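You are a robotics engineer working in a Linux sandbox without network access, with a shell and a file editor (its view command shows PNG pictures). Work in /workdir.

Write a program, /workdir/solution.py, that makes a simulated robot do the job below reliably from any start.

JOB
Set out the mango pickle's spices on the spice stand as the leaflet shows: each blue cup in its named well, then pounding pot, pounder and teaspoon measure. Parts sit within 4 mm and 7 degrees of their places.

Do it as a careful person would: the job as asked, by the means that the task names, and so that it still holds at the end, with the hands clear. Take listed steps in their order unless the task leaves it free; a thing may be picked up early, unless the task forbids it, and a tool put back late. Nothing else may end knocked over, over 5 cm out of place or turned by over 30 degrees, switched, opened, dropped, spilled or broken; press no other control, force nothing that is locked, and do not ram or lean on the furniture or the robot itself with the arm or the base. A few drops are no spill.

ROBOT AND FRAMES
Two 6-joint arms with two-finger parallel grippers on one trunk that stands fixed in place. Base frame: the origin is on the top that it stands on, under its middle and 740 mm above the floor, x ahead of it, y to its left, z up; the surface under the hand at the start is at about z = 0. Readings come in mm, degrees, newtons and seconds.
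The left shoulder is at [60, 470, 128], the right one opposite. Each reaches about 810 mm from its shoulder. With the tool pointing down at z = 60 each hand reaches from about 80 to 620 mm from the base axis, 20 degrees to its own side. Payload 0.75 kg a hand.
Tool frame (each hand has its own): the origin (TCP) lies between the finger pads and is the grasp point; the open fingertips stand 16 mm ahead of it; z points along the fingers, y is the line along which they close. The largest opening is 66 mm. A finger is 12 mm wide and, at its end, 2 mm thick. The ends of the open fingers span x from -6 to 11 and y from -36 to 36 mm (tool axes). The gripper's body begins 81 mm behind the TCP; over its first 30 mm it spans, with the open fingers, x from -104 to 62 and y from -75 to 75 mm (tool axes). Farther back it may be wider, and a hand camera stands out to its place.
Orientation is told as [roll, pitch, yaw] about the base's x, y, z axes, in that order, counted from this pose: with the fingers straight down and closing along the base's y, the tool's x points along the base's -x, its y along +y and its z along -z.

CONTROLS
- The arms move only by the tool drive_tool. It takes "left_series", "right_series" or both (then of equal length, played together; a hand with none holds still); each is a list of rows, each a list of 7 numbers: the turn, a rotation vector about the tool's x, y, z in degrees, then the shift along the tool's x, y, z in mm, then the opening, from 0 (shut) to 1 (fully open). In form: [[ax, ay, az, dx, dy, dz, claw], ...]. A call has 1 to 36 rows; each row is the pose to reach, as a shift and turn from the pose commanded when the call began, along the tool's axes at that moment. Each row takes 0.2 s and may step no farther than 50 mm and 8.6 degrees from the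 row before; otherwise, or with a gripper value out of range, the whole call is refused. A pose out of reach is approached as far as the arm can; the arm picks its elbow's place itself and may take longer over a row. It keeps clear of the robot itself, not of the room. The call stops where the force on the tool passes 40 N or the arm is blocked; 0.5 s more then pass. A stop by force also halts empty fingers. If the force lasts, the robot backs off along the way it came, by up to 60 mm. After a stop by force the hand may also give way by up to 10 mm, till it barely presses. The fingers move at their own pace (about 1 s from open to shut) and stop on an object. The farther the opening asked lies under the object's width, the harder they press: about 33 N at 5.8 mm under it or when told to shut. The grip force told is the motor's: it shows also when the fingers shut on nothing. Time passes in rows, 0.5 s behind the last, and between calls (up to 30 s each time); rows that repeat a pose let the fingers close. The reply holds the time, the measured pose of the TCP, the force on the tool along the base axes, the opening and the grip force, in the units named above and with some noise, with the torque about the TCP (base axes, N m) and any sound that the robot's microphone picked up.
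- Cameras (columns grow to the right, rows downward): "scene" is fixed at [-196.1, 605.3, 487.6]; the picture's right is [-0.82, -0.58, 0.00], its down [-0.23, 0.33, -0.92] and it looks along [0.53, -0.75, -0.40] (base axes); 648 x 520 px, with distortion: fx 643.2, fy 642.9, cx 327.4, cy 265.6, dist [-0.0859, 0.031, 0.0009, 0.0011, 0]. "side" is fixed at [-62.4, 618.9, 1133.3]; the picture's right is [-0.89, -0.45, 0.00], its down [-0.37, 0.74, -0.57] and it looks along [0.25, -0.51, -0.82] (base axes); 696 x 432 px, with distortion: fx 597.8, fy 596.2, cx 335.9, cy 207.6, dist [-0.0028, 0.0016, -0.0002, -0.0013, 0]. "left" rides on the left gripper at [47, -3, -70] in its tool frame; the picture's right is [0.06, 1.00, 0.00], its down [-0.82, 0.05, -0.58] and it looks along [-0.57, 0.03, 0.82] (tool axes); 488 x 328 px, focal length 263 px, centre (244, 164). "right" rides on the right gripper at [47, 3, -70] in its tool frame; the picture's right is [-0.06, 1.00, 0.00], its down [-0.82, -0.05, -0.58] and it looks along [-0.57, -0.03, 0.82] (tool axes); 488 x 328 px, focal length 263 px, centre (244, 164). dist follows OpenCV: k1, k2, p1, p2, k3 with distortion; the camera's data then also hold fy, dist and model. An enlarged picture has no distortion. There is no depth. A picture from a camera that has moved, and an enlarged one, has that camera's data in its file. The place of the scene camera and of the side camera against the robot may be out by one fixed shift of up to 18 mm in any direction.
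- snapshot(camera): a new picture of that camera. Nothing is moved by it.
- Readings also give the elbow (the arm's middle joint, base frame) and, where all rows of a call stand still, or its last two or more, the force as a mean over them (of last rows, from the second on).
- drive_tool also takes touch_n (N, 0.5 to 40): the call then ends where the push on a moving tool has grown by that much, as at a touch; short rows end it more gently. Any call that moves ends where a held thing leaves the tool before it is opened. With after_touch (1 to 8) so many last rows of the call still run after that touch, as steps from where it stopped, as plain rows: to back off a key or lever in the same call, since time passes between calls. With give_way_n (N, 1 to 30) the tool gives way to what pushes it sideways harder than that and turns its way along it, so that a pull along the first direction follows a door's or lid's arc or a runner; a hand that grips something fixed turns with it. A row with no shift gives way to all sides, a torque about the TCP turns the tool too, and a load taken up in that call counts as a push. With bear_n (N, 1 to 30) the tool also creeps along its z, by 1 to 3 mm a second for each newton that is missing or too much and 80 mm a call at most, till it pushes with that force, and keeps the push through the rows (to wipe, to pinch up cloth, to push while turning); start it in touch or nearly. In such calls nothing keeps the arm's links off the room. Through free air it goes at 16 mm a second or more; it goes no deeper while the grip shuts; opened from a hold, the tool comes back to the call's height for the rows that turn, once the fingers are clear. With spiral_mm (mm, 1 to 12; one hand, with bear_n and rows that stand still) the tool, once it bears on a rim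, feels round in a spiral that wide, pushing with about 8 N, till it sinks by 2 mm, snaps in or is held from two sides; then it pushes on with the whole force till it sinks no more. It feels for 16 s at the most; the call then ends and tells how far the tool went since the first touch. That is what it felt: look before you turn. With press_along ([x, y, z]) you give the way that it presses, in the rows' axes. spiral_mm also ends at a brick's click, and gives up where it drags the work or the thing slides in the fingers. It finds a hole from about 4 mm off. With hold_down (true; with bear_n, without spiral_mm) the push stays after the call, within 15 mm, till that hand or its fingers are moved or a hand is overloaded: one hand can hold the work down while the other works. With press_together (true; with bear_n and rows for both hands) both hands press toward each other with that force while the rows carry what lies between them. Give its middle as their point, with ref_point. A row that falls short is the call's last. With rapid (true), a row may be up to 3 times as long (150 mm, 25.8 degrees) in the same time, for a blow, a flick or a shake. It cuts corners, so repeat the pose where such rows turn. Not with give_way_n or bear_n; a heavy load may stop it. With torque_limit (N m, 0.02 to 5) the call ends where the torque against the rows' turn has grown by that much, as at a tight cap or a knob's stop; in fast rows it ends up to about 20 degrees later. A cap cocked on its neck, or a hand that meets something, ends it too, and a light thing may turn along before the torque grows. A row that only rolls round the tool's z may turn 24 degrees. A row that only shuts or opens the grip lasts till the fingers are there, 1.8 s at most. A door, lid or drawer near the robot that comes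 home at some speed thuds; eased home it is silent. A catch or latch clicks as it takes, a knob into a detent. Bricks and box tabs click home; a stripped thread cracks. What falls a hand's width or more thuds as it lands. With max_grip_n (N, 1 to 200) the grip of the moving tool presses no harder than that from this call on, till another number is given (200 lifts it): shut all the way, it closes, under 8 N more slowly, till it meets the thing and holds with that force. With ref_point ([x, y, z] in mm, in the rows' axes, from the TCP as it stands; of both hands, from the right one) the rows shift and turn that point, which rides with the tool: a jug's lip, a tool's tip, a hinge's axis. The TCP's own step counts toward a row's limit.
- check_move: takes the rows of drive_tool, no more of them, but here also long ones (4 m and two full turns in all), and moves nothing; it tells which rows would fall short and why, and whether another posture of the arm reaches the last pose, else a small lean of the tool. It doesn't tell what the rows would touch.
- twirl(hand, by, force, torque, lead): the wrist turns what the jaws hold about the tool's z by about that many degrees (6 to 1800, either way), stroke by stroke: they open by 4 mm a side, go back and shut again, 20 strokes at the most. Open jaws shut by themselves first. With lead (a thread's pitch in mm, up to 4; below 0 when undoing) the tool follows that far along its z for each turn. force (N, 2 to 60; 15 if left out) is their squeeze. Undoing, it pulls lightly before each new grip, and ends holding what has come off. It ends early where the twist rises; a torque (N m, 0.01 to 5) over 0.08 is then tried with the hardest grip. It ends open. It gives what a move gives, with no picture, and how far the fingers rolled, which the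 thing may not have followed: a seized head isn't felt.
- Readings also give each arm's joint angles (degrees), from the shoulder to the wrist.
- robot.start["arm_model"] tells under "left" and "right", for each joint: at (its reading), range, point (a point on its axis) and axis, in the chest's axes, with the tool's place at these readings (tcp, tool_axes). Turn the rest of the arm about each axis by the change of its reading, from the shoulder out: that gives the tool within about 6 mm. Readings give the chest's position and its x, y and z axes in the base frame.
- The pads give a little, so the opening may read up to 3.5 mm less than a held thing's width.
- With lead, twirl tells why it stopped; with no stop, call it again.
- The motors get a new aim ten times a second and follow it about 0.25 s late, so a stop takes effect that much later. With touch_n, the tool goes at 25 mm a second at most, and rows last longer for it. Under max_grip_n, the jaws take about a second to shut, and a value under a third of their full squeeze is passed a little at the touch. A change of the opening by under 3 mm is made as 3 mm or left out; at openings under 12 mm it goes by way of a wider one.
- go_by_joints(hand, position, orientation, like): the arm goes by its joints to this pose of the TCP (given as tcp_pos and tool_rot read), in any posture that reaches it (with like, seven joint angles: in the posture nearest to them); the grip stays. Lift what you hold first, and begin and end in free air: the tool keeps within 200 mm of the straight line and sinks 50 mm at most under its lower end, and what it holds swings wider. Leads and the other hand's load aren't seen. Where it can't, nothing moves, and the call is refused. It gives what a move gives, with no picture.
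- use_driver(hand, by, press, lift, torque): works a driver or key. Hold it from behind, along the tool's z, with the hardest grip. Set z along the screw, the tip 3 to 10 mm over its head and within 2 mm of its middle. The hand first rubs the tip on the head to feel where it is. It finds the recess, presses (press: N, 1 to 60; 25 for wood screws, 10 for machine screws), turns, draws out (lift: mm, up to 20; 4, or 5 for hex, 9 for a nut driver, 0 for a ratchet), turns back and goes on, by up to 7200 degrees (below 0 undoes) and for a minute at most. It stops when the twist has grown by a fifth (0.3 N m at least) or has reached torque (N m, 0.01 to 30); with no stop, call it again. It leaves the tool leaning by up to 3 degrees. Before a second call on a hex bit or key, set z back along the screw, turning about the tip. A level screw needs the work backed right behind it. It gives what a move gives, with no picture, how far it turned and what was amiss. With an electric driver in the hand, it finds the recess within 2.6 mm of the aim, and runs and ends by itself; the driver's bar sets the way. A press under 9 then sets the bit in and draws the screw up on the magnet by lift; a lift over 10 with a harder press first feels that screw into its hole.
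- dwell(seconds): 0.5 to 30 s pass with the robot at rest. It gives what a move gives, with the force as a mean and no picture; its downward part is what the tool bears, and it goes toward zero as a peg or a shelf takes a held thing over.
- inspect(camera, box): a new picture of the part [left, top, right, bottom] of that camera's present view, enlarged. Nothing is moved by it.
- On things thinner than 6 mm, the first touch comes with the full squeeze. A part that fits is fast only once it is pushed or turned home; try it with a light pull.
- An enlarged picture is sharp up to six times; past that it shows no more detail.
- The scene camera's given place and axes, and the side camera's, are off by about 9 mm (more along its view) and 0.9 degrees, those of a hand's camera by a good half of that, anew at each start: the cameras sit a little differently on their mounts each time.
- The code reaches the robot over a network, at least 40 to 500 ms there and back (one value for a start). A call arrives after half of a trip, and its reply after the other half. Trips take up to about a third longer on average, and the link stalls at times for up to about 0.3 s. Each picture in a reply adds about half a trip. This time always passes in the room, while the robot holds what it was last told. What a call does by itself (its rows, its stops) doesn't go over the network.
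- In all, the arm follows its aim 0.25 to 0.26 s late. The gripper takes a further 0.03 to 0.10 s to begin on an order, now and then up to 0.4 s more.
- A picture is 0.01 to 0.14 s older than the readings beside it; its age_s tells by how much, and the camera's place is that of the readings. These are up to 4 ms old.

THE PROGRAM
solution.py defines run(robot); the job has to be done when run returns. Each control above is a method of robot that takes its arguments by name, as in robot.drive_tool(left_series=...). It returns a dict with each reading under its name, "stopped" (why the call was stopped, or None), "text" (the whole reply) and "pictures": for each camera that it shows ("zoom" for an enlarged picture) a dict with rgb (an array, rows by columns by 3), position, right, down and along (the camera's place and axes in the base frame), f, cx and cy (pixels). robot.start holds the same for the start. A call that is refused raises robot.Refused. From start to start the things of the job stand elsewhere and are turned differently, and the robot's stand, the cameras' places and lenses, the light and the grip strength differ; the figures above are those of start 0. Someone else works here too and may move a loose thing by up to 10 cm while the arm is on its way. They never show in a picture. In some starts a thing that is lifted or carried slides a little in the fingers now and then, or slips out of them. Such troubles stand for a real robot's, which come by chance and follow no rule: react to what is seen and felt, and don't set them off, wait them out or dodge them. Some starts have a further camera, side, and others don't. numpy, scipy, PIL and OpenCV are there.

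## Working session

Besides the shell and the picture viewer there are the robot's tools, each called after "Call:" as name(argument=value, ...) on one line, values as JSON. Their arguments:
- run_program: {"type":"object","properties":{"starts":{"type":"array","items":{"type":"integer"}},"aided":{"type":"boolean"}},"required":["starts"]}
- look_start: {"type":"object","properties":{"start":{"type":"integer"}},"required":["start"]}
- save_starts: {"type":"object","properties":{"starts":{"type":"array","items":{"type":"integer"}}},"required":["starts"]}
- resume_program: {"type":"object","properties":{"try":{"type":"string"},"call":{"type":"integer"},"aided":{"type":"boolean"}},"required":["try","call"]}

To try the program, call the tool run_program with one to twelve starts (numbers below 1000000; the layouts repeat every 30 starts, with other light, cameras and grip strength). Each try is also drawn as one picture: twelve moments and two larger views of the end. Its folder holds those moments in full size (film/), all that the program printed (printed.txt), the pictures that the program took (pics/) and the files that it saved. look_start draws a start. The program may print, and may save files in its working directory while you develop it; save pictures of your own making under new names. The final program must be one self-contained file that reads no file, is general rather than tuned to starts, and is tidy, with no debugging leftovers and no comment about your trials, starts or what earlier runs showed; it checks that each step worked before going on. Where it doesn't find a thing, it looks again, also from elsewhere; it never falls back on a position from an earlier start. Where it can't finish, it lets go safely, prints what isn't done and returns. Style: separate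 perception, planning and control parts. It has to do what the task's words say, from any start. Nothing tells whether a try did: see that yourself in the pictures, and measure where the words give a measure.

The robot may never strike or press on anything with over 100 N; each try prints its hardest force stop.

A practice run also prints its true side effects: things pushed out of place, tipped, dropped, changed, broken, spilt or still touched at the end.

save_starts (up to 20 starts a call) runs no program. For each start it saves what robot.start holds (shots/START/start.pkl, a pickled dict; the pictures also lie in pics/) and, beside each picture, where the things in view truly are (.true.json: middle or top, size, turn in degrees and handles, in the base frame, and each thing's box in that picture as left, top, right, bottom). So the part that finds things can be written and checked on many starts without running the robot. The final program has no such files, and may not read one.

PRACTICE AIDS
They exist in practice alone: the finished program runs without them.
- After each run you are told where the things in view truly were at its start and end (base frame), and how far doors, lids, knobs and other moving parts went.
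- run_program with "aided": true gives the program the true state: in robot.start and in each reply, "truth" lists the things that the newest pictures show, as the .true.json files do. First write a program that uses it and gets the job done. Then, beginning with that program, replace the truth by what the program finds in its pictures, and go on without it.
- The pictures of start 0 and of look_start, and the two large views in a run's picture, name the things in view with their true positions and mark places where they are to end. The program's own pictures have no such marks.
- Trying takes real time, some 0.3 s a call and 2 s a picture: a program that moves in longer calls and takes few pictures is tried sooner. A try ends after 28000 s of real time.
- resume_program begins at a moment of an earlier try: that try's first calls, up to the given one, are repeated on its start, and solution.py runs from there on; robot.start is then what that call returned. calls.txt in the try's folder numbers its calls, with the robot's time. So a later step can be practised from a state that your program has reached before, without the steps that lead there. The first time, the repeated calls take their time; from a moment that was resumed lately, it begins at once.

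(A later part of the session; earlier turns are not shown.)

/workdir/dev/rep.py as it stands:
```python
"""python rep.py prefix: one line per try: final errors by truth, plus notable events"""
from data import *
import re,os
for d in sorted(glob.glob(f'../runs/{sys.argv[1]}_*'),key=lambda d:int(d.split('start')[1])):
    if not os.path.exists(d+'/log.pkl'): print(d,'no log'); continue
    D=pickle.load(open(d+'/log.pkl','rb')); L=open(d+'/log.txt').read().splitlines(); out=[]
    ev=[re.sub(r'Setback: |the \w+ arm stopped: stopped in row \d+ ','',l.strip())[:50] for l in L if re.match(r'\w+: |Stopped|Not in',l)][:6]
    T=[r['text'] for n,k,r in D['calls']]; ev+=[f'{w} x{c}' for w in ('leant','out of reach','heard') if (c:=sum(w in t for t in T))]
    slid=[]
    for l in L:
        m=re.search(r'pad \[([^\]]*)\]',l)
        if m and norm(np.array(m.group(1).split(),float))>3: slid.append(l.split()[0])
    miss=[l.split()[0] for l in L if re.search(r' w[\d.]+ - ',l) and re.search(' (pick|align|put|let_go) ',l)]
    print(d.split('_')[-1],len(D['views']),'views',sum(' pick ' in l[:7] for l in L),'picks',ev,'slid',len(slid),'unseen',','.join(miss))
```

Call:
run_program(starts=[385,360,362,363,364,365,366,368,369,370,371,373])

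```text
start 385: the program ran to its end; ended at 835 s after 447 calls; force stops 0; side effects: none; picture: runs/024_start385/film.png
truly, at the start (base frame, mm): turmeric cup middle [91.0, -230.0, 26.0], turned -45.0 degrees; chilli cup middle [234.0, -300.0, 26.0], turned 27.0 degrees; hing cup middle [108.0, 268.0, 26.0], turned -92.0 degrees; mustard cup middle [291.0, 239.0, 26.0], turned 92.0 degrees; salt cup middle [77.0, 159.0, 26.0], turned -169.0 degrees; brass pounding pot middle [258.0, -217.0, 33.0], turned -21.0 degrees; brass pounder middle [220.0, 268.0, 61.0], turned -90.0 degrees; teaspoon measure middle [74.0, -314.0, 16.0], turned -11.0 degrees; spice stand leaflet middle [448.0, 13.0, 133.0], turned -87.0 degrees
truly, at the end (base frame, mm): turmeric cup middle [159.0, 79.0, 48.0], turned -90.0 degrees; chilli cup middle [219.0, 46.0, 48.0], turned -90.0 degrees; hing cup middle [244.0, -17.0, 48.0], turned -92.0 degrees; mustard cup middle [219.0, -80.0, 48.0], turned -88.0 degrees; salt cup middle [158.0, -113.0, 48.0], turned -91.0 degrees; brass pounding pot middle [148.0, -18.0, 55.0], turned -21.0 degrees; brass pounder middle [103.0, 61.0, 71.0], turned -130.0 degrees; teaspoon measure middle [103.0, -85.0, 48.0], turned -90.0 degrees
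pictures 143 calls 447

start 360: the program ran to its end; ended at 653 s after 368 calls; force stops 0; side effects: none; picture: runs/024_start360/film.png
truly, at the start (base frame, mm): turmeric cup middle [303.0, -247.0, 26.0], turned 90.0 degrees; chilli cup middle [335.0, -359.0, 26.0], turned -101.0 degrees; hing cup middle [272.0, 235.0, 26.0], turned -101.0 degrees; mustard cup middle [378.0, 138.0, 26.0], turned -19.0 degrees; salt cup middle [275.0, 119.0, 26.0], turned -153.0 degrees; brass pounding pot middle [237.0, -355.0, 33.0], turned -33.0 degrees; brass pounder middle [370.0, 218.0, 61.0], turned -90.0 degrees; teaspoon measure middle [426.0, -311.0, 16.0], turned -90.0 degrees; spice stand middle [330.0, -67.0, 29.0], turned -90.0 degrees; spice work board middle [330.0, -67.0, 14.0], turned -90.0 degrees; spice stand leaflet middle [579.0, -35.0, 133.0], turned -93.0 degrees
truly, at the end (base frame, mm): turmeric cup middle [309.0, 29.0, 48.0], turned -90.0 degrees; chilli cup middle [369.0, -3.0, 48.0], turned -91.0 degrees; hing cup middle [393.0, -67.0, 48.0], turned -91.0 degrees; mustard cup middle [369.0, -131.0, 48.0], turned -91.0 degrees; salt cup middle [307.0, -163.0, 48.0], turned -89.0 degrees; brass pounding pot middle [299.0, -67.0, 55.0], turned -32.0 degrees; brass pounder middle [252.0, 12.0, 71.0], turned -90.0 degrees; teaspoon measure middle [252.0, -133.0, 48.0], turned -90.0 degrees; steel tray middle [210.0, 705.0, 11.0], turned -90.0 degrees; spice stand middle [330.0, -67.0, 29.0], turned -90.0 degrees; spice work board middle [330.0, -67.0, 14.0], turned -90.0 degrees
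pictures 120 calls 368

start 362: the program ran to its end; ended at 677 s after 417 calls; force stops 0; side effects: none; picture: runs/024_start362/film.png
truly, at the start (base frame, mm): turmeric cup middle [277.0, -230.0, 26.0], turned 162.0 degrees; chilli cup middle [285.0, -309.0, 26.0], turned -101.0 degrees; hing cup middle [261.0, 261.0, 26.0], turned -86.0 degrees; mustard cup middle [353.0, 182.0, 26.0], turned -29.0 degrees; salt cup middle [208.0, 183.0, 26.0], turned -74.0 degrees; brass pounding pot middle [165.0, -321.0, 33.0], turned 146.0 degrees; brass pounder middle [320.0, 268.0, 61.0], turned -90.0 degrees; teaspoon measure middle [376.0, -262.0, 16.0], turned -90.0 degrees; spice stand middle [280.0, -17.0, 29.0], turned -90.0 degrees; spice work board middle [280.0, -17.0, 14.0], turned -90.0 degrees; spice stand leaflet middle [541.0, 18.0, 133.0], turned -95.0 degrees
truly, at the end (base frame, mm): turmeric cup middle [258.0, 79.0, 48.0], turned -88.0 degrees; chilli cup middle [319.0, 46.0, 48.0], turned -90.0 degrees; hing cup middle [344.0, -18.0, 48.0], turned -88.0 degrees; mustard cup middle [320.0, -80.0, 48.0], turned -90.0 degrees; salt cup middle [259.0, -113.0, 48.0], turned -91.0 degrees; brass pounding pot middle [248.0, -16.0, 55.0], turned 66.0 degrees; brass pounder middle [202.0, 61.0, 71.0], turned -90.0 degrees; teaspoon measure middle [202.0, -84.0, 48.0], turned -90.0 degrees; steel tray middle [160.0, 755.0, 11.0], turned -90.0 degrees
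pictures 129 calls 417

start 363: the program ran to its end; ended at 613 s after 355 calls; force stops 0; side effects: none; picture: runs/024_start363/film.png
truly, at the start (base frame, mm): turmeric cup middle [77.0, -272.0, 26.0], turned 176.0 degrees; chilli cup middle [185.0, -309.0, 26.0], turned -101.0 degrees; hing cup middle [253.0, 182.0, 26.0], turned -21.0 degrees; mustard cup middle [294.0, 285.0, 26.0], turned 133.0 degrees; salt cup middle [145.0, 275.0, 26.0], turned -110.0 degrees; brass pounding pot middle [200.0, -222.0, 33.0], turned -90.0 degrees; brass pounder middle [220.0, 268.0, 61.0], turned -90.0 degrees; teaspoon measure middle [276.0, -261.0, 16.0], turned -90.0 degrees; spice stand middle [180.0, -17.0, 29.0], turned -90.0 degrees; spice stand leaflet middle [459.0, -77.0, 133.0], turned -88.0 degrees; spice work board middle [180.0, -17.0, 14.0], turned -90.0 degrees
truly, at the end (base frame, mm): turmeric cup middle [158.0, 79.0, 48.0], turned -88.0 degrees; chilli cup middle [219.0, 47.0, 48.0], turned -90.0 degrees; hing cup middle [244.0, -17.0, 48.0], turned -91.0 degrees; mustard cup middle [218.0, -81.0, 48.0], turned -88.0 degrees; salt cup middle [158.0, -112.0, 48.0], turned -89.0 degrees; brass pounding pot middle [148.0, -16.0, 55.0], turned -90.0 degrees; brass pounder middle [103.0, 61.0, 71.0], turned -90.0 degrees; teaspoon measure middle [103.0, -82.0, 48.0], turned -90.0 degrees; spice stand leaflet middle [459.0, -77.0, 133.0], turned -88.0 degrees
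pictures 111 calls 355

start 364: the program ran to its end; ended at 582 s after 360 calls; force stops 0; side effects: none; picture: runs/024_start364/film.png
truly, at the start (base frame, mm): turmeric cup middle [108.0, -222.0, 26.0], turned -110.0 degrees; chilli cup middle [185.0, -309.0, 26.0], turned -101.0 degrees; hing cup middle [292.0, 244.0, 26.0], turned -129.0 degrees; mustard cup middle [217.0, 192.0, 26.0], turned -177.0 degrees; salt cup middle [110.0, 229.0, 26.0], turned -157.0 degrees; brass pounding pot middle [83.0, -298.0, 33.0], turned -176.0 degrees; brass pounder middle [220.0, 268.0, 61.0], turned -90.0 degrees; teaspoon measure middle [256.0, -244.0, 16.0], turned 90.0 degrees; spice stand leaflet middle [436.0, -45.0, 133.0], turned -95.0 degrees
truly, at the end (base frame, mm): turmeric cup middle [158.0, 80.0, 48.0], turned -89.0 degrees; chilli cup middle [219.0, 48.0, 48.0], turned -91.0 degrees; hing cup middle [244.0, -17.0, 48.0], turned -90.0 degrees; mustard cup middle [220.0, -80.0, 48.0], turned -92.0 degrees; salt cup middle [158.0, -112.0, 48.0], turned -90.0 degrees; brass pounding pot middle [148.0, -17.0, 55.0], turned -176.0 degrees; brass pounder middle [102.0, 62.0, 71.0], turned -90.0 degrees; teaspoon measure middle [102.0, -83.0, 48.0], turned -90.0 degrees; spice stand leaflet middle [436.0, -45.0, 133.0], turned -95.0 degrees
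pictures 118 calls 360

start 365: the program ran to its end; ended at 603 s after 355 calls; force stops 0; side effects: none; picture: runs/024_start365/film.png
truly, at the start (base frame, mm): turmeric cup middle [70.0, -246.0, 26.0], turned -168.0 degrees; chilli cup middle [165.0, -300.0, 26.0], turned 72.0 degrees; hing cup middle [88.0, 289.0, 26.0], turned -126.0 degrees; mustard cup middle [238.0, 183.0, 26.0], turned -128.0 degrees; salt cup middle [121.0, 184.0, 26.0], turned -97.0 degrees; brass pounding pot middle [159.0, -209.0, 33.0], turned -73.0 degrees; brass pounder middle [220.0, 268.0, 61.0], turned -90.0 degrees; teaspoon measure middle [276.0, -262.0, 16.0], turned -90.0 degrees; spice stand leaflet middle [452.0, -72.0, 133.0], turned -92.0 degrees; spice stand middle [180.0, -17.0, 29.0], turned -90.0 degrees; spice work board middle [180.0, -17.0, 14.0], turned -90.0 degrees
truly, at the end (base frame, mm): turmeric cup middle [158.0, 78.0, 48.0], turned -90.0 degrees; chilli cup middle [219.0, 48.0, 48.0], turned -90.0 degrees; hing cup middle [243.0, -17.0, 48.0], turned -89.0 degrees; mustard cup middle [219.0, -82.0, 48.0], turned -90.0 degrees; salt cup middle [159.0, -112.0, 48.0], turned -90.0 degrees; brass pounding pot middle [148.0, -16.0, 55.0], turned -77.0 degrees; brass pounder middle [102.0, 62.0, 71.0], turned -90.0 degrees; teaspoon measure middle [103.0, -84.0, 48.0], turned -90.0 degrees; spice stand leaflet middle [452.0, -72.0, 133.0], turned -92.0 degrees
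pictures 104 calls 355

start 366: the program ran to its end; ended at 687 s after 378 calls; force stops 0; side effects: none; picture: runs/024_start366/film.png
truly, at the start (base frame, mm): turmeric cup middle [219.0, -279.0, 26.0], turned -36.0 degrees; chilli cup middle [282.0, -372.0, 26.0], turned -12.0 degrees; hing cup middle [263.0, 235.0, 26.0], turned 133.0 degrees; mustard cup middle [375.0, 148.0, 26.0], turned 77.0 degrees; salt cup middle [258.0, 133.0, 26.0], turned -74.0 degrees; brass pounding pot middle [353.0, -295.0, 33.0], turned 88.0 degrees; brass pounder middle [370.0, 218.0, 61.0], turned -90.0 degrees; teaspoon measure middle [425.0, -354.0, 16.0], turned 81.0 degrees; spice stand middle [330.0, -67.0, 29.0], turned -90.0 degrees; spice work board middle [330.0, -67.0, 14.0], turned -90.0 degrees; spice stand leaflet middle [575.0, -154.0, 133.0], turned -89.0 degrees
truly, at the end (base frame, mm): turmeric cup middle [309.0, 29.0, 48.0], turned -89.0 degrees; chilli cup middle [369.0, -4.0, 48.0], turned -91.0 degrees; hing cup middle [395.0, -67.0, 48.0], turned -89.0 degrees; mustard cup middle [368.0, -132.0, 48.0], turned -92.0 degrees; salt cup middle [309.0, -163.0, 48.0], turned -90.0 degrees; brass pounding pot middle [298.0, -66.0, 55.0], turned 88.0 degrees; brass pounder middle [252.0, 11.0, 71.0], turned -91.0 degrees; teaspoon measure middle [252.0, -135.0, 48.0], turned -90.0 degrees; steel tray middle [210.0, 705.0, 11.0], turned -90.0 degrees; spice stand leaflet middle [575.0, -154.0, 133.0], turned -89.0 degrees; spice stand middle [330.0, -67.0, 29.0], turned -90.0 degrees; spice work board middle [330.0, -67.0, 14.0], turned -90.0 degrees
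pictures 118 calls 378

start 368: the program ran to its end; ended at 593 s after 345 calls; force stops 0; side effects: none; picture: runs/024_start368/film.png
truly, at the start (base frame, mm): turmeric cup middle [120.0, -204.0, 26.0], turned -33.0 degrees; chilli cup middle [146.0, -314.0, 26.0], turned 5.0 degrees; hing cup middle [338.0, 281.0, 26.0], turned -75.0 degrees; mustard cup middle [287.0, 198.0, 26.0], turned 84.0 degrees; salt cup middle [209.0, 182.0, 26.0], turned -112.0 degrees; brass pounding pot middle [210.0, -233.0, 33.0], turned -9.0 degrees; brass pounder middle [270.0, 268.0, 61.0], turned -90.0 degrees; teaspoon measure middle [292.0, -316.0, 16.0], turned -17.0 degrees; spice stand leaflet middle [495.0, 37.0, 133.0], turned -89.0 degrees; spice stand middle [230.0, -17.0, 29.0], turned -90.0 degrees; spice work board middle [230.0, -17.0, 14.0], turned -90.0 degrees
truly, at the end (base frame, mm): turmeric cup middle [209.0, 80.0, 48.0], turned -88.0 degrees; chilli cup middle [270.0, 48.0, 48.0], turned -89.0 degrees; hing cup middle [295.0, -17.0, 48.0], turned -89.0 degrees; mustard cup middle [269.0, -81.0, 48.0], turned -90.0 degrees; salt cup middle [208.0, -113.0, 48.0], turned -90.0 degrees; brass pounding pot middle [198.0, -18.0, 55.0], turned -9.0 degrees; brass pounder middle [152.0, 61.0, 71.0], turned -90.0 degrees; teaspoon measure middle [152.0, -83.0, 48.0], turned -90.0 degrees
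pictures 114 calls 345

start 369: the program ran to its end; ended at 648 s after 381 calls; force stops 0; side effects: none; picture: runs/024_start369/film.png
truly, at the start (base frame, mm): turmeric cup middle [306.0, -272.0, 26.0], turned 110.0 degrees; chilli cup middle [236.0, -362.0, 26.0], turned 20.0 degrees; hing cup middle [444.0, 231.0, 26.0], turned -18.0 degrees; mustard cup middle [327.0, 136.0, 26.0], turned 156.0 degrees; salt cup middle [231.0, 142.0, 26.0], turned -128.0 degrees; brass pounding pot middle [349.0, -364.0, 33.0], turned -78.0 degrees; brass pounder middle [370.0, 218.0, 61.0], turned -90.0 degrees; teaspoon measure middle [426.0, -312.0, 16.0], turned -90.0 degrees; spice stand middle [330.0, -67.0, 29.0], turned -90.0 degrees; spice work board middle [330.0, -67.0, 14.0], turned -90.0 degrees; spice stand leaflet middle [587.0, -114.0, 133.0], turned -89.0 degrees
truly, at the end (base frame, mm): turmeric cup middle [309.0, 29.0, 48.0], turned -90.0 degrees; chilli cup middle [370.0, -2.0, 48.0], turned -90.0 degrees; hing cup middle [393.0, -66.0, 48.0], turned -90.0 degrees; mustard cup middle [369.0, -130.0, 48.0], turned -89.0 degrees; salt cup middle [308.0, -162.0, 48.0], turned -90.0 degrees; brass pounding pot middle [299.0, -67.0, 55.0], turned -78.0 degrees; brass pounder middle [252.0, 12.0, 71.0], turned -91.0 degrees; teaspoon measure middle [252.0, -134.0, 48.0], turned -90.0 degrees; steel tray middle [210.0, 705.0, 11.0], turned -90.0 degrees; spice stand middle [330.0, -67.0, 29.0], turned -90.0 degrees; spice stand leaflet middle [587.0, -114.0, 133.0], turned -89.0 degrees; spice work board middle [330.0, -67.0, 14.0], turned -90.0 degrees
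pictures 121 calls 381

start 370: the program ran to its end; ended at 551 s after 287 calls; force stops 0; side effects: none; picture: runs/024_start370/film.png
truly, at the start (base frame, mm): turmeric cup middle [69.0, -246.0, 26.0], turned -108.0 degrees; chilli cup middle [219.0, -321.0, 26.0], turned 10.0 degrees; hing cup middle [68.0, 267.0, 26.0], turned -1.0 degrees; mustard cup middle [243.0, 184.0, 26.0], turned 35.0 degrees; salt cup middle [108.0, 183.0, 26.0], turned -74.0 degrees; brass pounding pot middle [200.0, -222.0, 33.0], turned -90.0 degrees; brass pounder middle [220.0, 268.0, 61.0], turned -90.0 degrees; teaspoon measure middle [276.0, -262.0, 16.0], turned -90.0 degrees; spice stand leaflet middle [447.0, -76.0, 133.0], turned -97.0 degrees
truly, at the end (base frame, mm): turmeric cup middle [159.0, 79.0, 48.0], turned -92.0 degrees; chilli cup middle [219.0, 47.0, 48.0], turned -90.0 degrees; hing cup middle [243.0, -17.0, 48.0], turned -89.0 degrees; mustard cup middle [218.0, -81.0, 48.0], turned -92.0 degrees; salt cup middle [157.0, -113.0, 48.0], turned -90.0 degrees; brass pounding pot middle [148.0, -18.0, 55.0], turned -90.0 degrees; brass pounder middle [103.0, 61.0, 71.0], turned -90.0 degrees; teaspoon measure middle [103.0, -83.0, 48.0], turned -90.0 degrees; spice stand leaflet middle [447.0, -76.0, 133.0], turned -97.0 degrees
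pictures 87 calls 287

start 371: the program ran to its end; ended at 511 s after 274 calls; force stops 0; side effects: none; picture: runs/024_start371/film.png
truly, at the start (base frame, mm): turmeric cup middle [101.0, -278.0, 26.0], turned -135.0 degrees; chilli cup middle [204.0, -300.0, 26.0], turned -170.0 degrees; hing cup middle [70.0, 268.0, 26.0], turned -115.0 degrees; mustard cup middle [235.0, 193.0, 26.0], turned 72.0 degrees; salt cup middle [75.0, 181.0, 26.0], turned 120.0 degrees; brass pounding pot middle [200.0, -222.0, 33.0], turned -90.0 degrees; brass pounder middle [220.0, 268.0, 61.0], turned -90.0 degrees; teaspoon measure middle [276.0, -262.0, 16.0], turned -90.0 degrees
truly, at the end (base frame, mm): turmeric cup middle [157.0, 78.0, 48.0], turned -89.0 degrees; chilli cup middle [219.0, 47.0, 48.0], turned -88.0 degrees; hing cup middle [244.0, -17.0, 48.0], turned -89.0 degrees; mustard cup middle [220.0, -82.0, 48.0], turned -93.0 degrees; salt cup middle [158.0, -112.0, 48.0], turned -92.0 degrees; brass pounding pot middle [148.0, -16.0, 55.0], turned -90.0 degrees; brass pounder middle [101.0, 61.0, 71.0], turned -90.0 degrees; teaspoon measure middle [102.0, -83.0, 48.0], turned -90.0 degrees
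pictures 88 calls 274

start 373: the program ran to its end; ended at 486 s after 287 calls; force stops 0; side effects: none; picture: runs/024_start373/film.png
truly, at the start (base frame, mm): turmeric cup middle [101.0, -292.0, 26.0], turned 59.0 degrees; chilli cup middle [185.0, -309.0, 26.0], turned -101.0 degrees; hing cup middle [108.0, 268.0, 26.0], turned -92.0 degrees; mustard cup middle [229.0, 192.0, 26.0], turned -28.0 degrees; salt cup middle [108.0, 183.0, 26.0], turned -74.0 degrees; brass pounding pot middle [200.0, -222.0, 33.0], turned -90.0 degrees; brass pounder middle [220.0, 268.0, 61.0], turned -90.0 degrees; teaspoon measure middle [276.0, -262.0, 16.0], turned -90.0 degrees
truly, at the end (base frame, mm): turmeric cup middle [158.0, 79.0, 48.0], turned -91.0 degrees; chilli cup middle [219.0, 48.0, 48.0], turned -91.0 degrees; hing cup middle [244.0, -17.0, 48.0], turned -91.0 degrees; mustard cup middle [220.0, -82.0, 48.0], turned -91.0 degrees; salt cup middle [158.0, -113.0, 48.0], turned -89.0 degrees; brass pounding pot middle [147.0, -16.0, 55.0], turned -90.0 degrees; brass pounder middle [103.0, 61.0, 71.0], turned -90.0 degrees; teaspoon measure middle [103.0, -82.0, 48.0], turned -90.0 degrees
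pictures 95 calls 287
```

```bash
cd /workdir && rm -rf src_v4 && cp -r src src_v4 && cd dev && python rep.py 024; grep -E '^==|^ pick|^ put|Setback' ../runs/024_start385/log.txt | cut -c1-110 | head -60
```

```text
start360 120 views 11 picks ['it is no longer where it was.'] slid 1 unseen 
start362 129 views 12 picks [] slid 1 unseen 
start363 111 views 10 picks [] slid 0 unseen 
start364 118 views 10 picks ['it has slid too far in the fingers.'] slid 2 unseen 
start365 104 views 10 picks ['it has moved.'] slid 0 unseen 
start366 118 views 11 picks [] slid 0 unseen 
start368 114 views 10 picks [] slid 3 unseen 
start369 121 views 11 picks [] slid 6 unseen 
start370 87 views 8 picks [] slid 0 unseen 
start371 88 views 8 picks [] slid 4 unseen 
start373 95 views 8 picks [] slid 1 unseen 
start385 143 views 12 picks ['it is not seen between the fingers.'] slid 4 unseen 88,89,94
== turmeric
 pick right turmeric tool [135.5 -10.0 -0.0]
 put [-22.0 95.5 30.0] tool [90.0 -10.0 0.0]
== chilli
 pick right chilli tool [56.0 10.0 0.0]
 put [39.3 64.2 30.0] tool [-60.0 10.0 0.0]
== hing
 pick left hing tool [-51.5 0.0 0.0]
 put [64.0 0.0 30.0] tool [-50.0 0.0 0.0]
== mustard
 pick left mustard tool [-149.5 0.0 0.0]
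 put [-76.0 36.0 40.0] tool [-19.5 0.0 0.0]
 pick right mustard tool [43.0 0.0 0.0]
 put [39.3 -64.2 30.0] tool [90.0 0.0 0.0]
== salt
 pick left salt tool [-118.5 -20.0 0.0]
 put [-22.0 -95.5 30.0] tool [-40.0 -20.0 0.0]
== pot
 pick right pot tool [120.0 0.0 0.0]
 put [-32.0 0.0 30.0] tool [120.0 0.0 0.0]
== pounder
 pick left pounder tool [-10.0 0.0 0.0]
Setback: it is not seen between the fingers.
 pick left pounder tool [30.0 0.0 0.0]
 put [-78.0 78.0 18.0] tool [-10.0 0.0 0.0]
== spoon
 pick right spoon tool [169.3 0.0 12.0]
 put [-78.0 -66.5 40.0] tool [90.0 0.0 0.0]
== turmeric
== chilli
== hing
== mustard
== salt
== pot
== pounder
== spoon
 pick right spoon tool [90.0 0.0 0.0]
 put [-78.0 -66.5 40.0] tool [90.0 0.0 0.0]
== turmeric
== chilli
== hing
== mustard
 pick right mustard tool [46.0 0.0 0.0]
 put [39.3 -64.2 30.0] tool [50.0 0.0 0.0]
== salt
== pot
== pounder
== spoon
```

```bash
cd /workdir && ls && wc -l src/*.py && cat src/f_job.py
```

```text
build.py
dev
pics
runs
shots
solution.py
src
src_v1
src_v2
src_v3
src_v4
start0
summary.py
view
  380 src/a_model.py
   89 src/b_calib.py
  242 src/c1_view.py
  205 src/c2_parts.py
  197 src/c3_scene.py
  245 src/d_plan.py
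  169 src/e_control.py
  323 src/f_job.py
 1850 total


# ======================================================================================
# The job
# ======================================================================================

STAND_GUESSES = ((250, -40, 0), (170, 0, 0), (340, -80, 0), (250, 60, 0), (250, -140, 0))  # base frame
BOARD_SPOTS = lattice((-60, 60), (230, -230, 0), (20,))
TABLE_SPOTS = np.vstack([lattice((-170,), (250, 110, -110, -250), (20,)), lattice((-60, 90), (370, -370), (20,))])
ATTEMPTS = 10


class Missing(Setback):
    """A part that a search from all sides did not find."""


def in_place(part):
    place = PLACES[part.name]
    miss = (part.pose - place)[:3, 3]
    turned = 0 if part.shape in (POT, POUNDER) else wrap(yaw_of(part.pose) - yaw_of(place))
    return norm(miss[:2]) < 2.8 and abs(miss[2]) < 4 and lean_of(part.pose) < 5 * DEG and abs(turned) < 3.5 * DEG


class Job:
    """Takes the leaflet's steps in order, with one hand at work and the other at rest."""

    def __init__(self, robot):
        start = robot.start
        self.calibration = Calibration({hand: nominal_mount(start["pictures"][hand], read_pose(start, hand))
                                        for hand in HANDS})
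        self.calibration.seed_stand(upright(STAND_GUESSES[0]))
        self.scene = Scene(self.calibration)
        self.planner = Planner(self.calibration, self.scene)
        self.arms = {hand: Arm(robot, hand, self.calibration) for hand in HANDS}
        self.mounted = {hand: self.scene.learn_mount(View(hand, start["pictures"][hand], arm.reading, arm.opening))
                        for hand, arm in self.arms.items()}
        self.active = None  # the hand at work
        self.done = set()  # the parts that have been seen in their places

    # ---- Moving and looking ----

    def rest_pose(self, hand):
        return inv(self.calibration.stand()) @ tool_pose((330, 430 * SIDE[hand], 250), 0)

    def use(self, hand):
        """This hand's arm, once the other is out of its way; with None, both rest."""
        if self.active not in (None, hand):
            self.go(self.arms[self.active], self.rest_pose(self.active))
        self.active = hand
        return self.arms.get(hand)

    def go(self, arm, goal):
        """Take the hand, with what it holds, to a pose by a clear route."""
        points, part = hand_points(arm.opening), self.scene.held()
        if part:
            part.pose = arm.pose @ part.grip
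            points = np.vstack([points, carry(part.grip, part.shape.skin)])
        path = self.planner.route(arm.hand, arm.pose, goal, points, 10, [part])
        if path is None:
            raise Setback("there is no clear route", goal)
        arm.follow(path, 20 if part else 30)

    def look(self, arm):
        """Take a picture; gives the parts seen."""
        view = arm.picture()
        if not self.mounted[arm.hand]:
            self.mounted[arm.hand] = self.scene.learn_mount(view)
        return self.scene.observe(view)

    def view(self, target, distance, slant, bearing=None, hands=HANDS):
        """Look at a point with the hand that does so best, if any can; gives the parts seen."""
        options = {hand: self.planner.viewpoint(hand, self.arms[hand].pose, np.array(target), distance, slant, bearing)
                   for hand in hands}
        hand = min(hands, key=lambda hand: options[hand][0] + (0 if hand == self.active else 2))
        return self.look_from(hand, options[hand][1]) if np.isfinite(options[hand][0]) else []

    def look_from(self, hand, pose):
        try:
            arm = self.use(hand)
            self.go(arm, pose)
            return self.look(arm)
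        except Setback as setback:
            self.recover(setback)
            return []

    # ---- Getting to know the scene ----

    def prepare(self):
        for hand, arm in self.arms.items():
            arm.wake()
            arm.follow(self.planner.sweep(hand, arm.pose, self.rest_pose(hand)))
        self.find_stand()
        for hand in ("right", "left"):
            self.calibrate(hand)
            self.view((0, 230 * SIDE[hand], 20), 330, 10 * DEG, np.pi, [hand])
            self.view((0, 230 * SIDE[hand], 20), 300, 30 * DEG, -90 * DEG * SIDE[hand], [hand])

    def find_stand(self):
        for hand, guess in itertools.product(("right", "left"), STAND_GUESSES):
            goal = inv(self.calibration.stand()) @ tool_pose(np.add(guess, (0, -10, 260)), 0, 20 * DEG)
            if np.isfinite(self.planner.strain(hand, goal)):
                self.look_from(hand, goal)
                if self.scene.sightings[hand]:
                    return
        raise Setback("the spice stand was not found")

    def calibrate(self, hand):
        """Look at the stand from several sides, till this arm's errors are known."""
        for slant, bearing in ((15, None), (30, 120), (30, 60), (20, 150), (20, 90), (10, 180), (35, 100)):
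            self.view((0, 0, STAND_TOP), 250 if slant < 30 else 220, slant * DEG,
                      bearing and bearing * DEG * SIDE[hand], [hand])
            if self.scene.sightings[hand] >= 3 and self.mounted[hand] and bearing not in (None, 120):
                return
        raise Setback(f"the {hand} hand could not be calibrated")

    def search(self, name):
        """Look round for missing parts: once for any, and from all sides for those like the named one."""
        leads = [part.middle for part in self.scene.parts + [self.scene.lost] if part and not self.scene.knows(part)]
        looks = [(lead, 190, slant, bearing) for slant, bearing in ((20, None), (30, 90), (30, -90)) for lead in leads]
        looks += [(spot, 270, 15, None) for spot in BOARD_SPOTS]
        further = [(spot, 270, 15, None) for spot in TABLE_SPOTS]
        further += [(spot, 220, 30, bearing) for bearing in (90, -90, 180) for spot in BOARD_SPOTS]
        for count, (spot, distance, slant, bearing) in enumerate(looks + further):
            if not any(count < len(looks) or SHAPES[other] is SHAPES[name] for other in self.scene.missing()):
                return
            self.view(spot, distance, slant * DEG, bearing and bearing * DEG)

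    def locate(self, name):
        """The named part, once a picture has shown where it now is."""
        for bearing in (None, 90, -90, 180):
            part = self.scene.part(name)
            if part and not part.sure:
                self.view(part.middle, 160, 30 * DEG, bearing and bearing * DEG)
        if part in self.scene.parts and not part.sure:
            self.scene.lose(part)
        self.search(name)
        if name in self.scene.missing():
            raise Missing(f"the {name} was not found")
        return self.scene.part(name)

    def read_label(self, cup):
        """Walk the camera round a cup till it is clear which way its label faces."""
        for offset in (0, 0, 40, -40, 80, -80, 180):
            if cup.label.doubt < 2.2 * DEG:
                return
            cup.sure = cup in self.view(cup.middle + [0, 0, 6], 150, 38 * DEG, yaw_of(cup.pose) + np.pi + offset * DEG)
            if cup not in self.scene.parts:
                raise Setback("it is no longer where it was")
        if cup.label.doubt > 6 * DEG:
            cup.label = Label()
            raise Setback("its label was not made out")

    # ---- Picking and placing ----

    def pick(self, arm, part, grasp, hold):
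        """Come down round the part, correcting by sight on the way; grasp it and lift it clear."""
        name, planned, (point, _, squeeze) = part.name, part.pose, GRASPS[part.shape]
        wide, clear = openings(part.shape)[0], part.shape.height - point[2] + 20
        if abs(arm.opening - wide) > 3:
            arm.set_opening(wide)
        self.go(arm, raised(planned @ grasp, clear + 28))
        self.look(arm)
        self.check_way(part, planned, grasp)
        for height in (clear, 0):
            arm.settle(raised(part.pose @ grasp, height), 1.0)
            if part not in self.look(arm) or part.name != name:
                raise Setback("it is not seen between the fingers", planned @ grasp)
            self.check_way(part, planned, grasp)
            arm.settle(raised(part.pose @ grasp, height), 1.0)
        part.grip, part.label, part.sure = inv(hold), Label(), False
        arm.set_opening(0, max_grip_n=squeeze)
        self.check_hold(arm, part)
        arm.rise(seat_depth(part.shape, part.pose) + 15, 8)

    def check_way(self, part, planned, grasp):
        """Make sure that the part is still about where the grasp was planned, with room for the fingers."""
        if (part not in self.scene.parts or norm(((part.pose - planned) @ grasp)[:3, 3]) > 12
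                or angle_between(part.pose, planned) > 20 * DEG):
            raise Setback("it has moved")
        if self.planner.gaps(part.pose @ grasp, hand_points(openings(part.shape)[0]), [part]).min() < -2.5:
            raise Setback("something is in the way of the fingers")

    @staticmethod
    def holds(arm, part):
        return -6 < arm.opening - GRASPS[part.shape][1] < 4

    def check_hold(self, arm, part):
        if not self.holds(arm, part):
            raise Setback("it is not between the fingers")

    def align(self, arm, part, goal):
        """Bring the held part to a pose by sight, allowing for how it may have slid in the fingers."""
        for _ in range(4):
            self.look(arm)
            self.check_hold(arm, part)
            if not np.isfinite(self.planner.release_costs(arm.hand, part, goal[None])):
                raise Setback("it has slid too far in the fingers")
            close = norm((part.pose - goal)[:3, 3]) < 4 and angle_between(part.pose, goal) < 3 * DEG
            arm.settle(goal @ inv(part.grip), 0.6, part.grip[:3, 3])
            if close:
                return

    def lower(self, arm, part, goal):
        """Lower the held part to a pose; tells whether it got there or came to bear on something."""
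        arm.follow([goal @ inv(part.grip)], 4, in_touch=True)
        if (arm.pose @ part.grip)[2, 3] > goal[2, 3] + 2.2:
            arm.nudge_down(2.5)
        self.look(arm)
        self.check_hold(arm, part)
        return part.pose[2, 3] < goal[2, 3] + 3.2 and lean_of(part.pose) < 4 * DEG

    def put(self, arm, part, place):
        """Carry the held part over a place, try it gently in the opening, and let go once it is seated."""
        depth, aim = seat_depth(part.shape, place), place
        self.go(arm, raised(place, depth + 12) @ inv(part.grip))
        for _ in range(7):
            self.align(arm, part, raised(aim, depth + 4))
            if (not depth or self.lower(arm, part, raised(aim, depth - 4.5))) and self.lower(arm, part, raised(place, -0.5)):
                return self.let_go(arm, part)
            aim = shifted(aim, np.clip(0.6 * (place - part.pose)[:3, 3] * [1, 1, 0], -1, 1))
            arm.follow([raised(aim, depth + 7) @ inv(part.grip)], 6, in_touch=True)
        raise Setback("it does not go down into its place")

    def let_go(self, arm, part):
        part.grip, part.sure = None, False
        arm.set_opening(openings(part.shape)[1])
        arm.rise(part.shape.height - GRASPS[part.shape][0][2] + 22)
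        self.look(arm)
        arm.set_opening(FULL_OPENING)

    # ---- When a step does not work out ----

    def set_down(self, arm, part):
        """Put the held part on a clear place or, failing that, on whatever is under it."""
        place = self.planner.refuge(arm.hand, part)
        with contextlib.suppress(Setback):
            if place is not None:
                self.put(arm, part, place)
        if part.grip is not None and self.holds(arm, part):
            skin = carry(arm.pose @ part.grip, part.shape.skin)
            with contextlib.suppress(Setback):
                arm.touch_down((skin[:, 2] - support_height(skin[:, :2])).min())
            self.let_go(arm, part)

    def recover(self, trouble):
        """Empty the working hand without dropping anything, and draw it back."""
        print(f"Setback: {trouble}.")
        arm, part = self.arms.get(self.active), self.scene.held()
        if trouble.pose is not None:
            self.planner.shunned[arm.hand].append(trouble.pose)
        if part and self.holds(arm, part):
            with contextlib.suppress(Setback):
                self.set_down(arm, part)
        if self.scene.held():
            spot = (arm.pose @ part.grip)[:2, 3]
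            part.pose, part.grip, part.sure = upright((*spot, support_height(spot)), yaw_of(part.pose)), None, False
        if arm:
            with contextlib.suppress(Setback):
                if not arm.claw:
                    arm.set_opening(arm.opening + 12)
                arm.rise(np.clip(190 - arm.pose[2, 3], 1, 50))
                arm.set_opening(FULL_OPENING)
                arm.wake()

    # ---- The steps ----

    def examine(self, name):
        """The named part, looked at closely enough to tell whether it is in its place."""
        part = self.locate(name)
        if not in_place(part) and norm((part.pose - PLACES[name])[:3, 3]) < 20:
            part.sure = False
            part = self.locate(name)
        if part.shape is CUP:
            self.read_label(part)
        return part

    def set_out(self, name):
        """See the part into its place; tells whether it had to be moved."""
        self.done.discard(name)
        for attempt in range(ATTEMPTS + 1):
            try:
                part = self.examine(name)
                if part.name != name:
                    continue
                if in_place(part):
                    self.done.add(name)
                    return attempt > 0
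                if attempt < ATTEMPTS:
                    hop = self.planner.hop(part)
                    if not np.isfinite(hop.cost):
                        raise Setback("no hand can take it to its place")
                    arm = self.use(hop.hand)
                    self.pick(arm, part, hop.grasp, hop.hold)
                    self.put(arm, part, hop.place)
            except Missing:
                raise
            except Setback as setback:
                self.recover(setback)
                if self.scene.part(name):
                    self.scene.part(name).sure = False
        raise Setback(f"the {name} could not be brought to its place")

    def do(self):
        """Set out the parts in order, then go over them again till none needs moving."""
        self.prepare()
        for _ in range(3):
            if not any([self.set_out(name) for name in ORDER]):
                return
            for part in self.scene.parts:
                part.sure = False
            self.view((0, 0, STAND_TOP), 230, 15 * DEG)


def run(robot):
    job = Job(robot)
    try:
        job.do()
    except Setback as trouble:
        job.recover(trouble)
    with contextlib.suppress(Setback):
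        job.use(None)
    undone = [name for name in ORDER if name not in job.done]
    print(f"Not in place: {', '.join(undone)}." if undone else "All parts are in place.")
```

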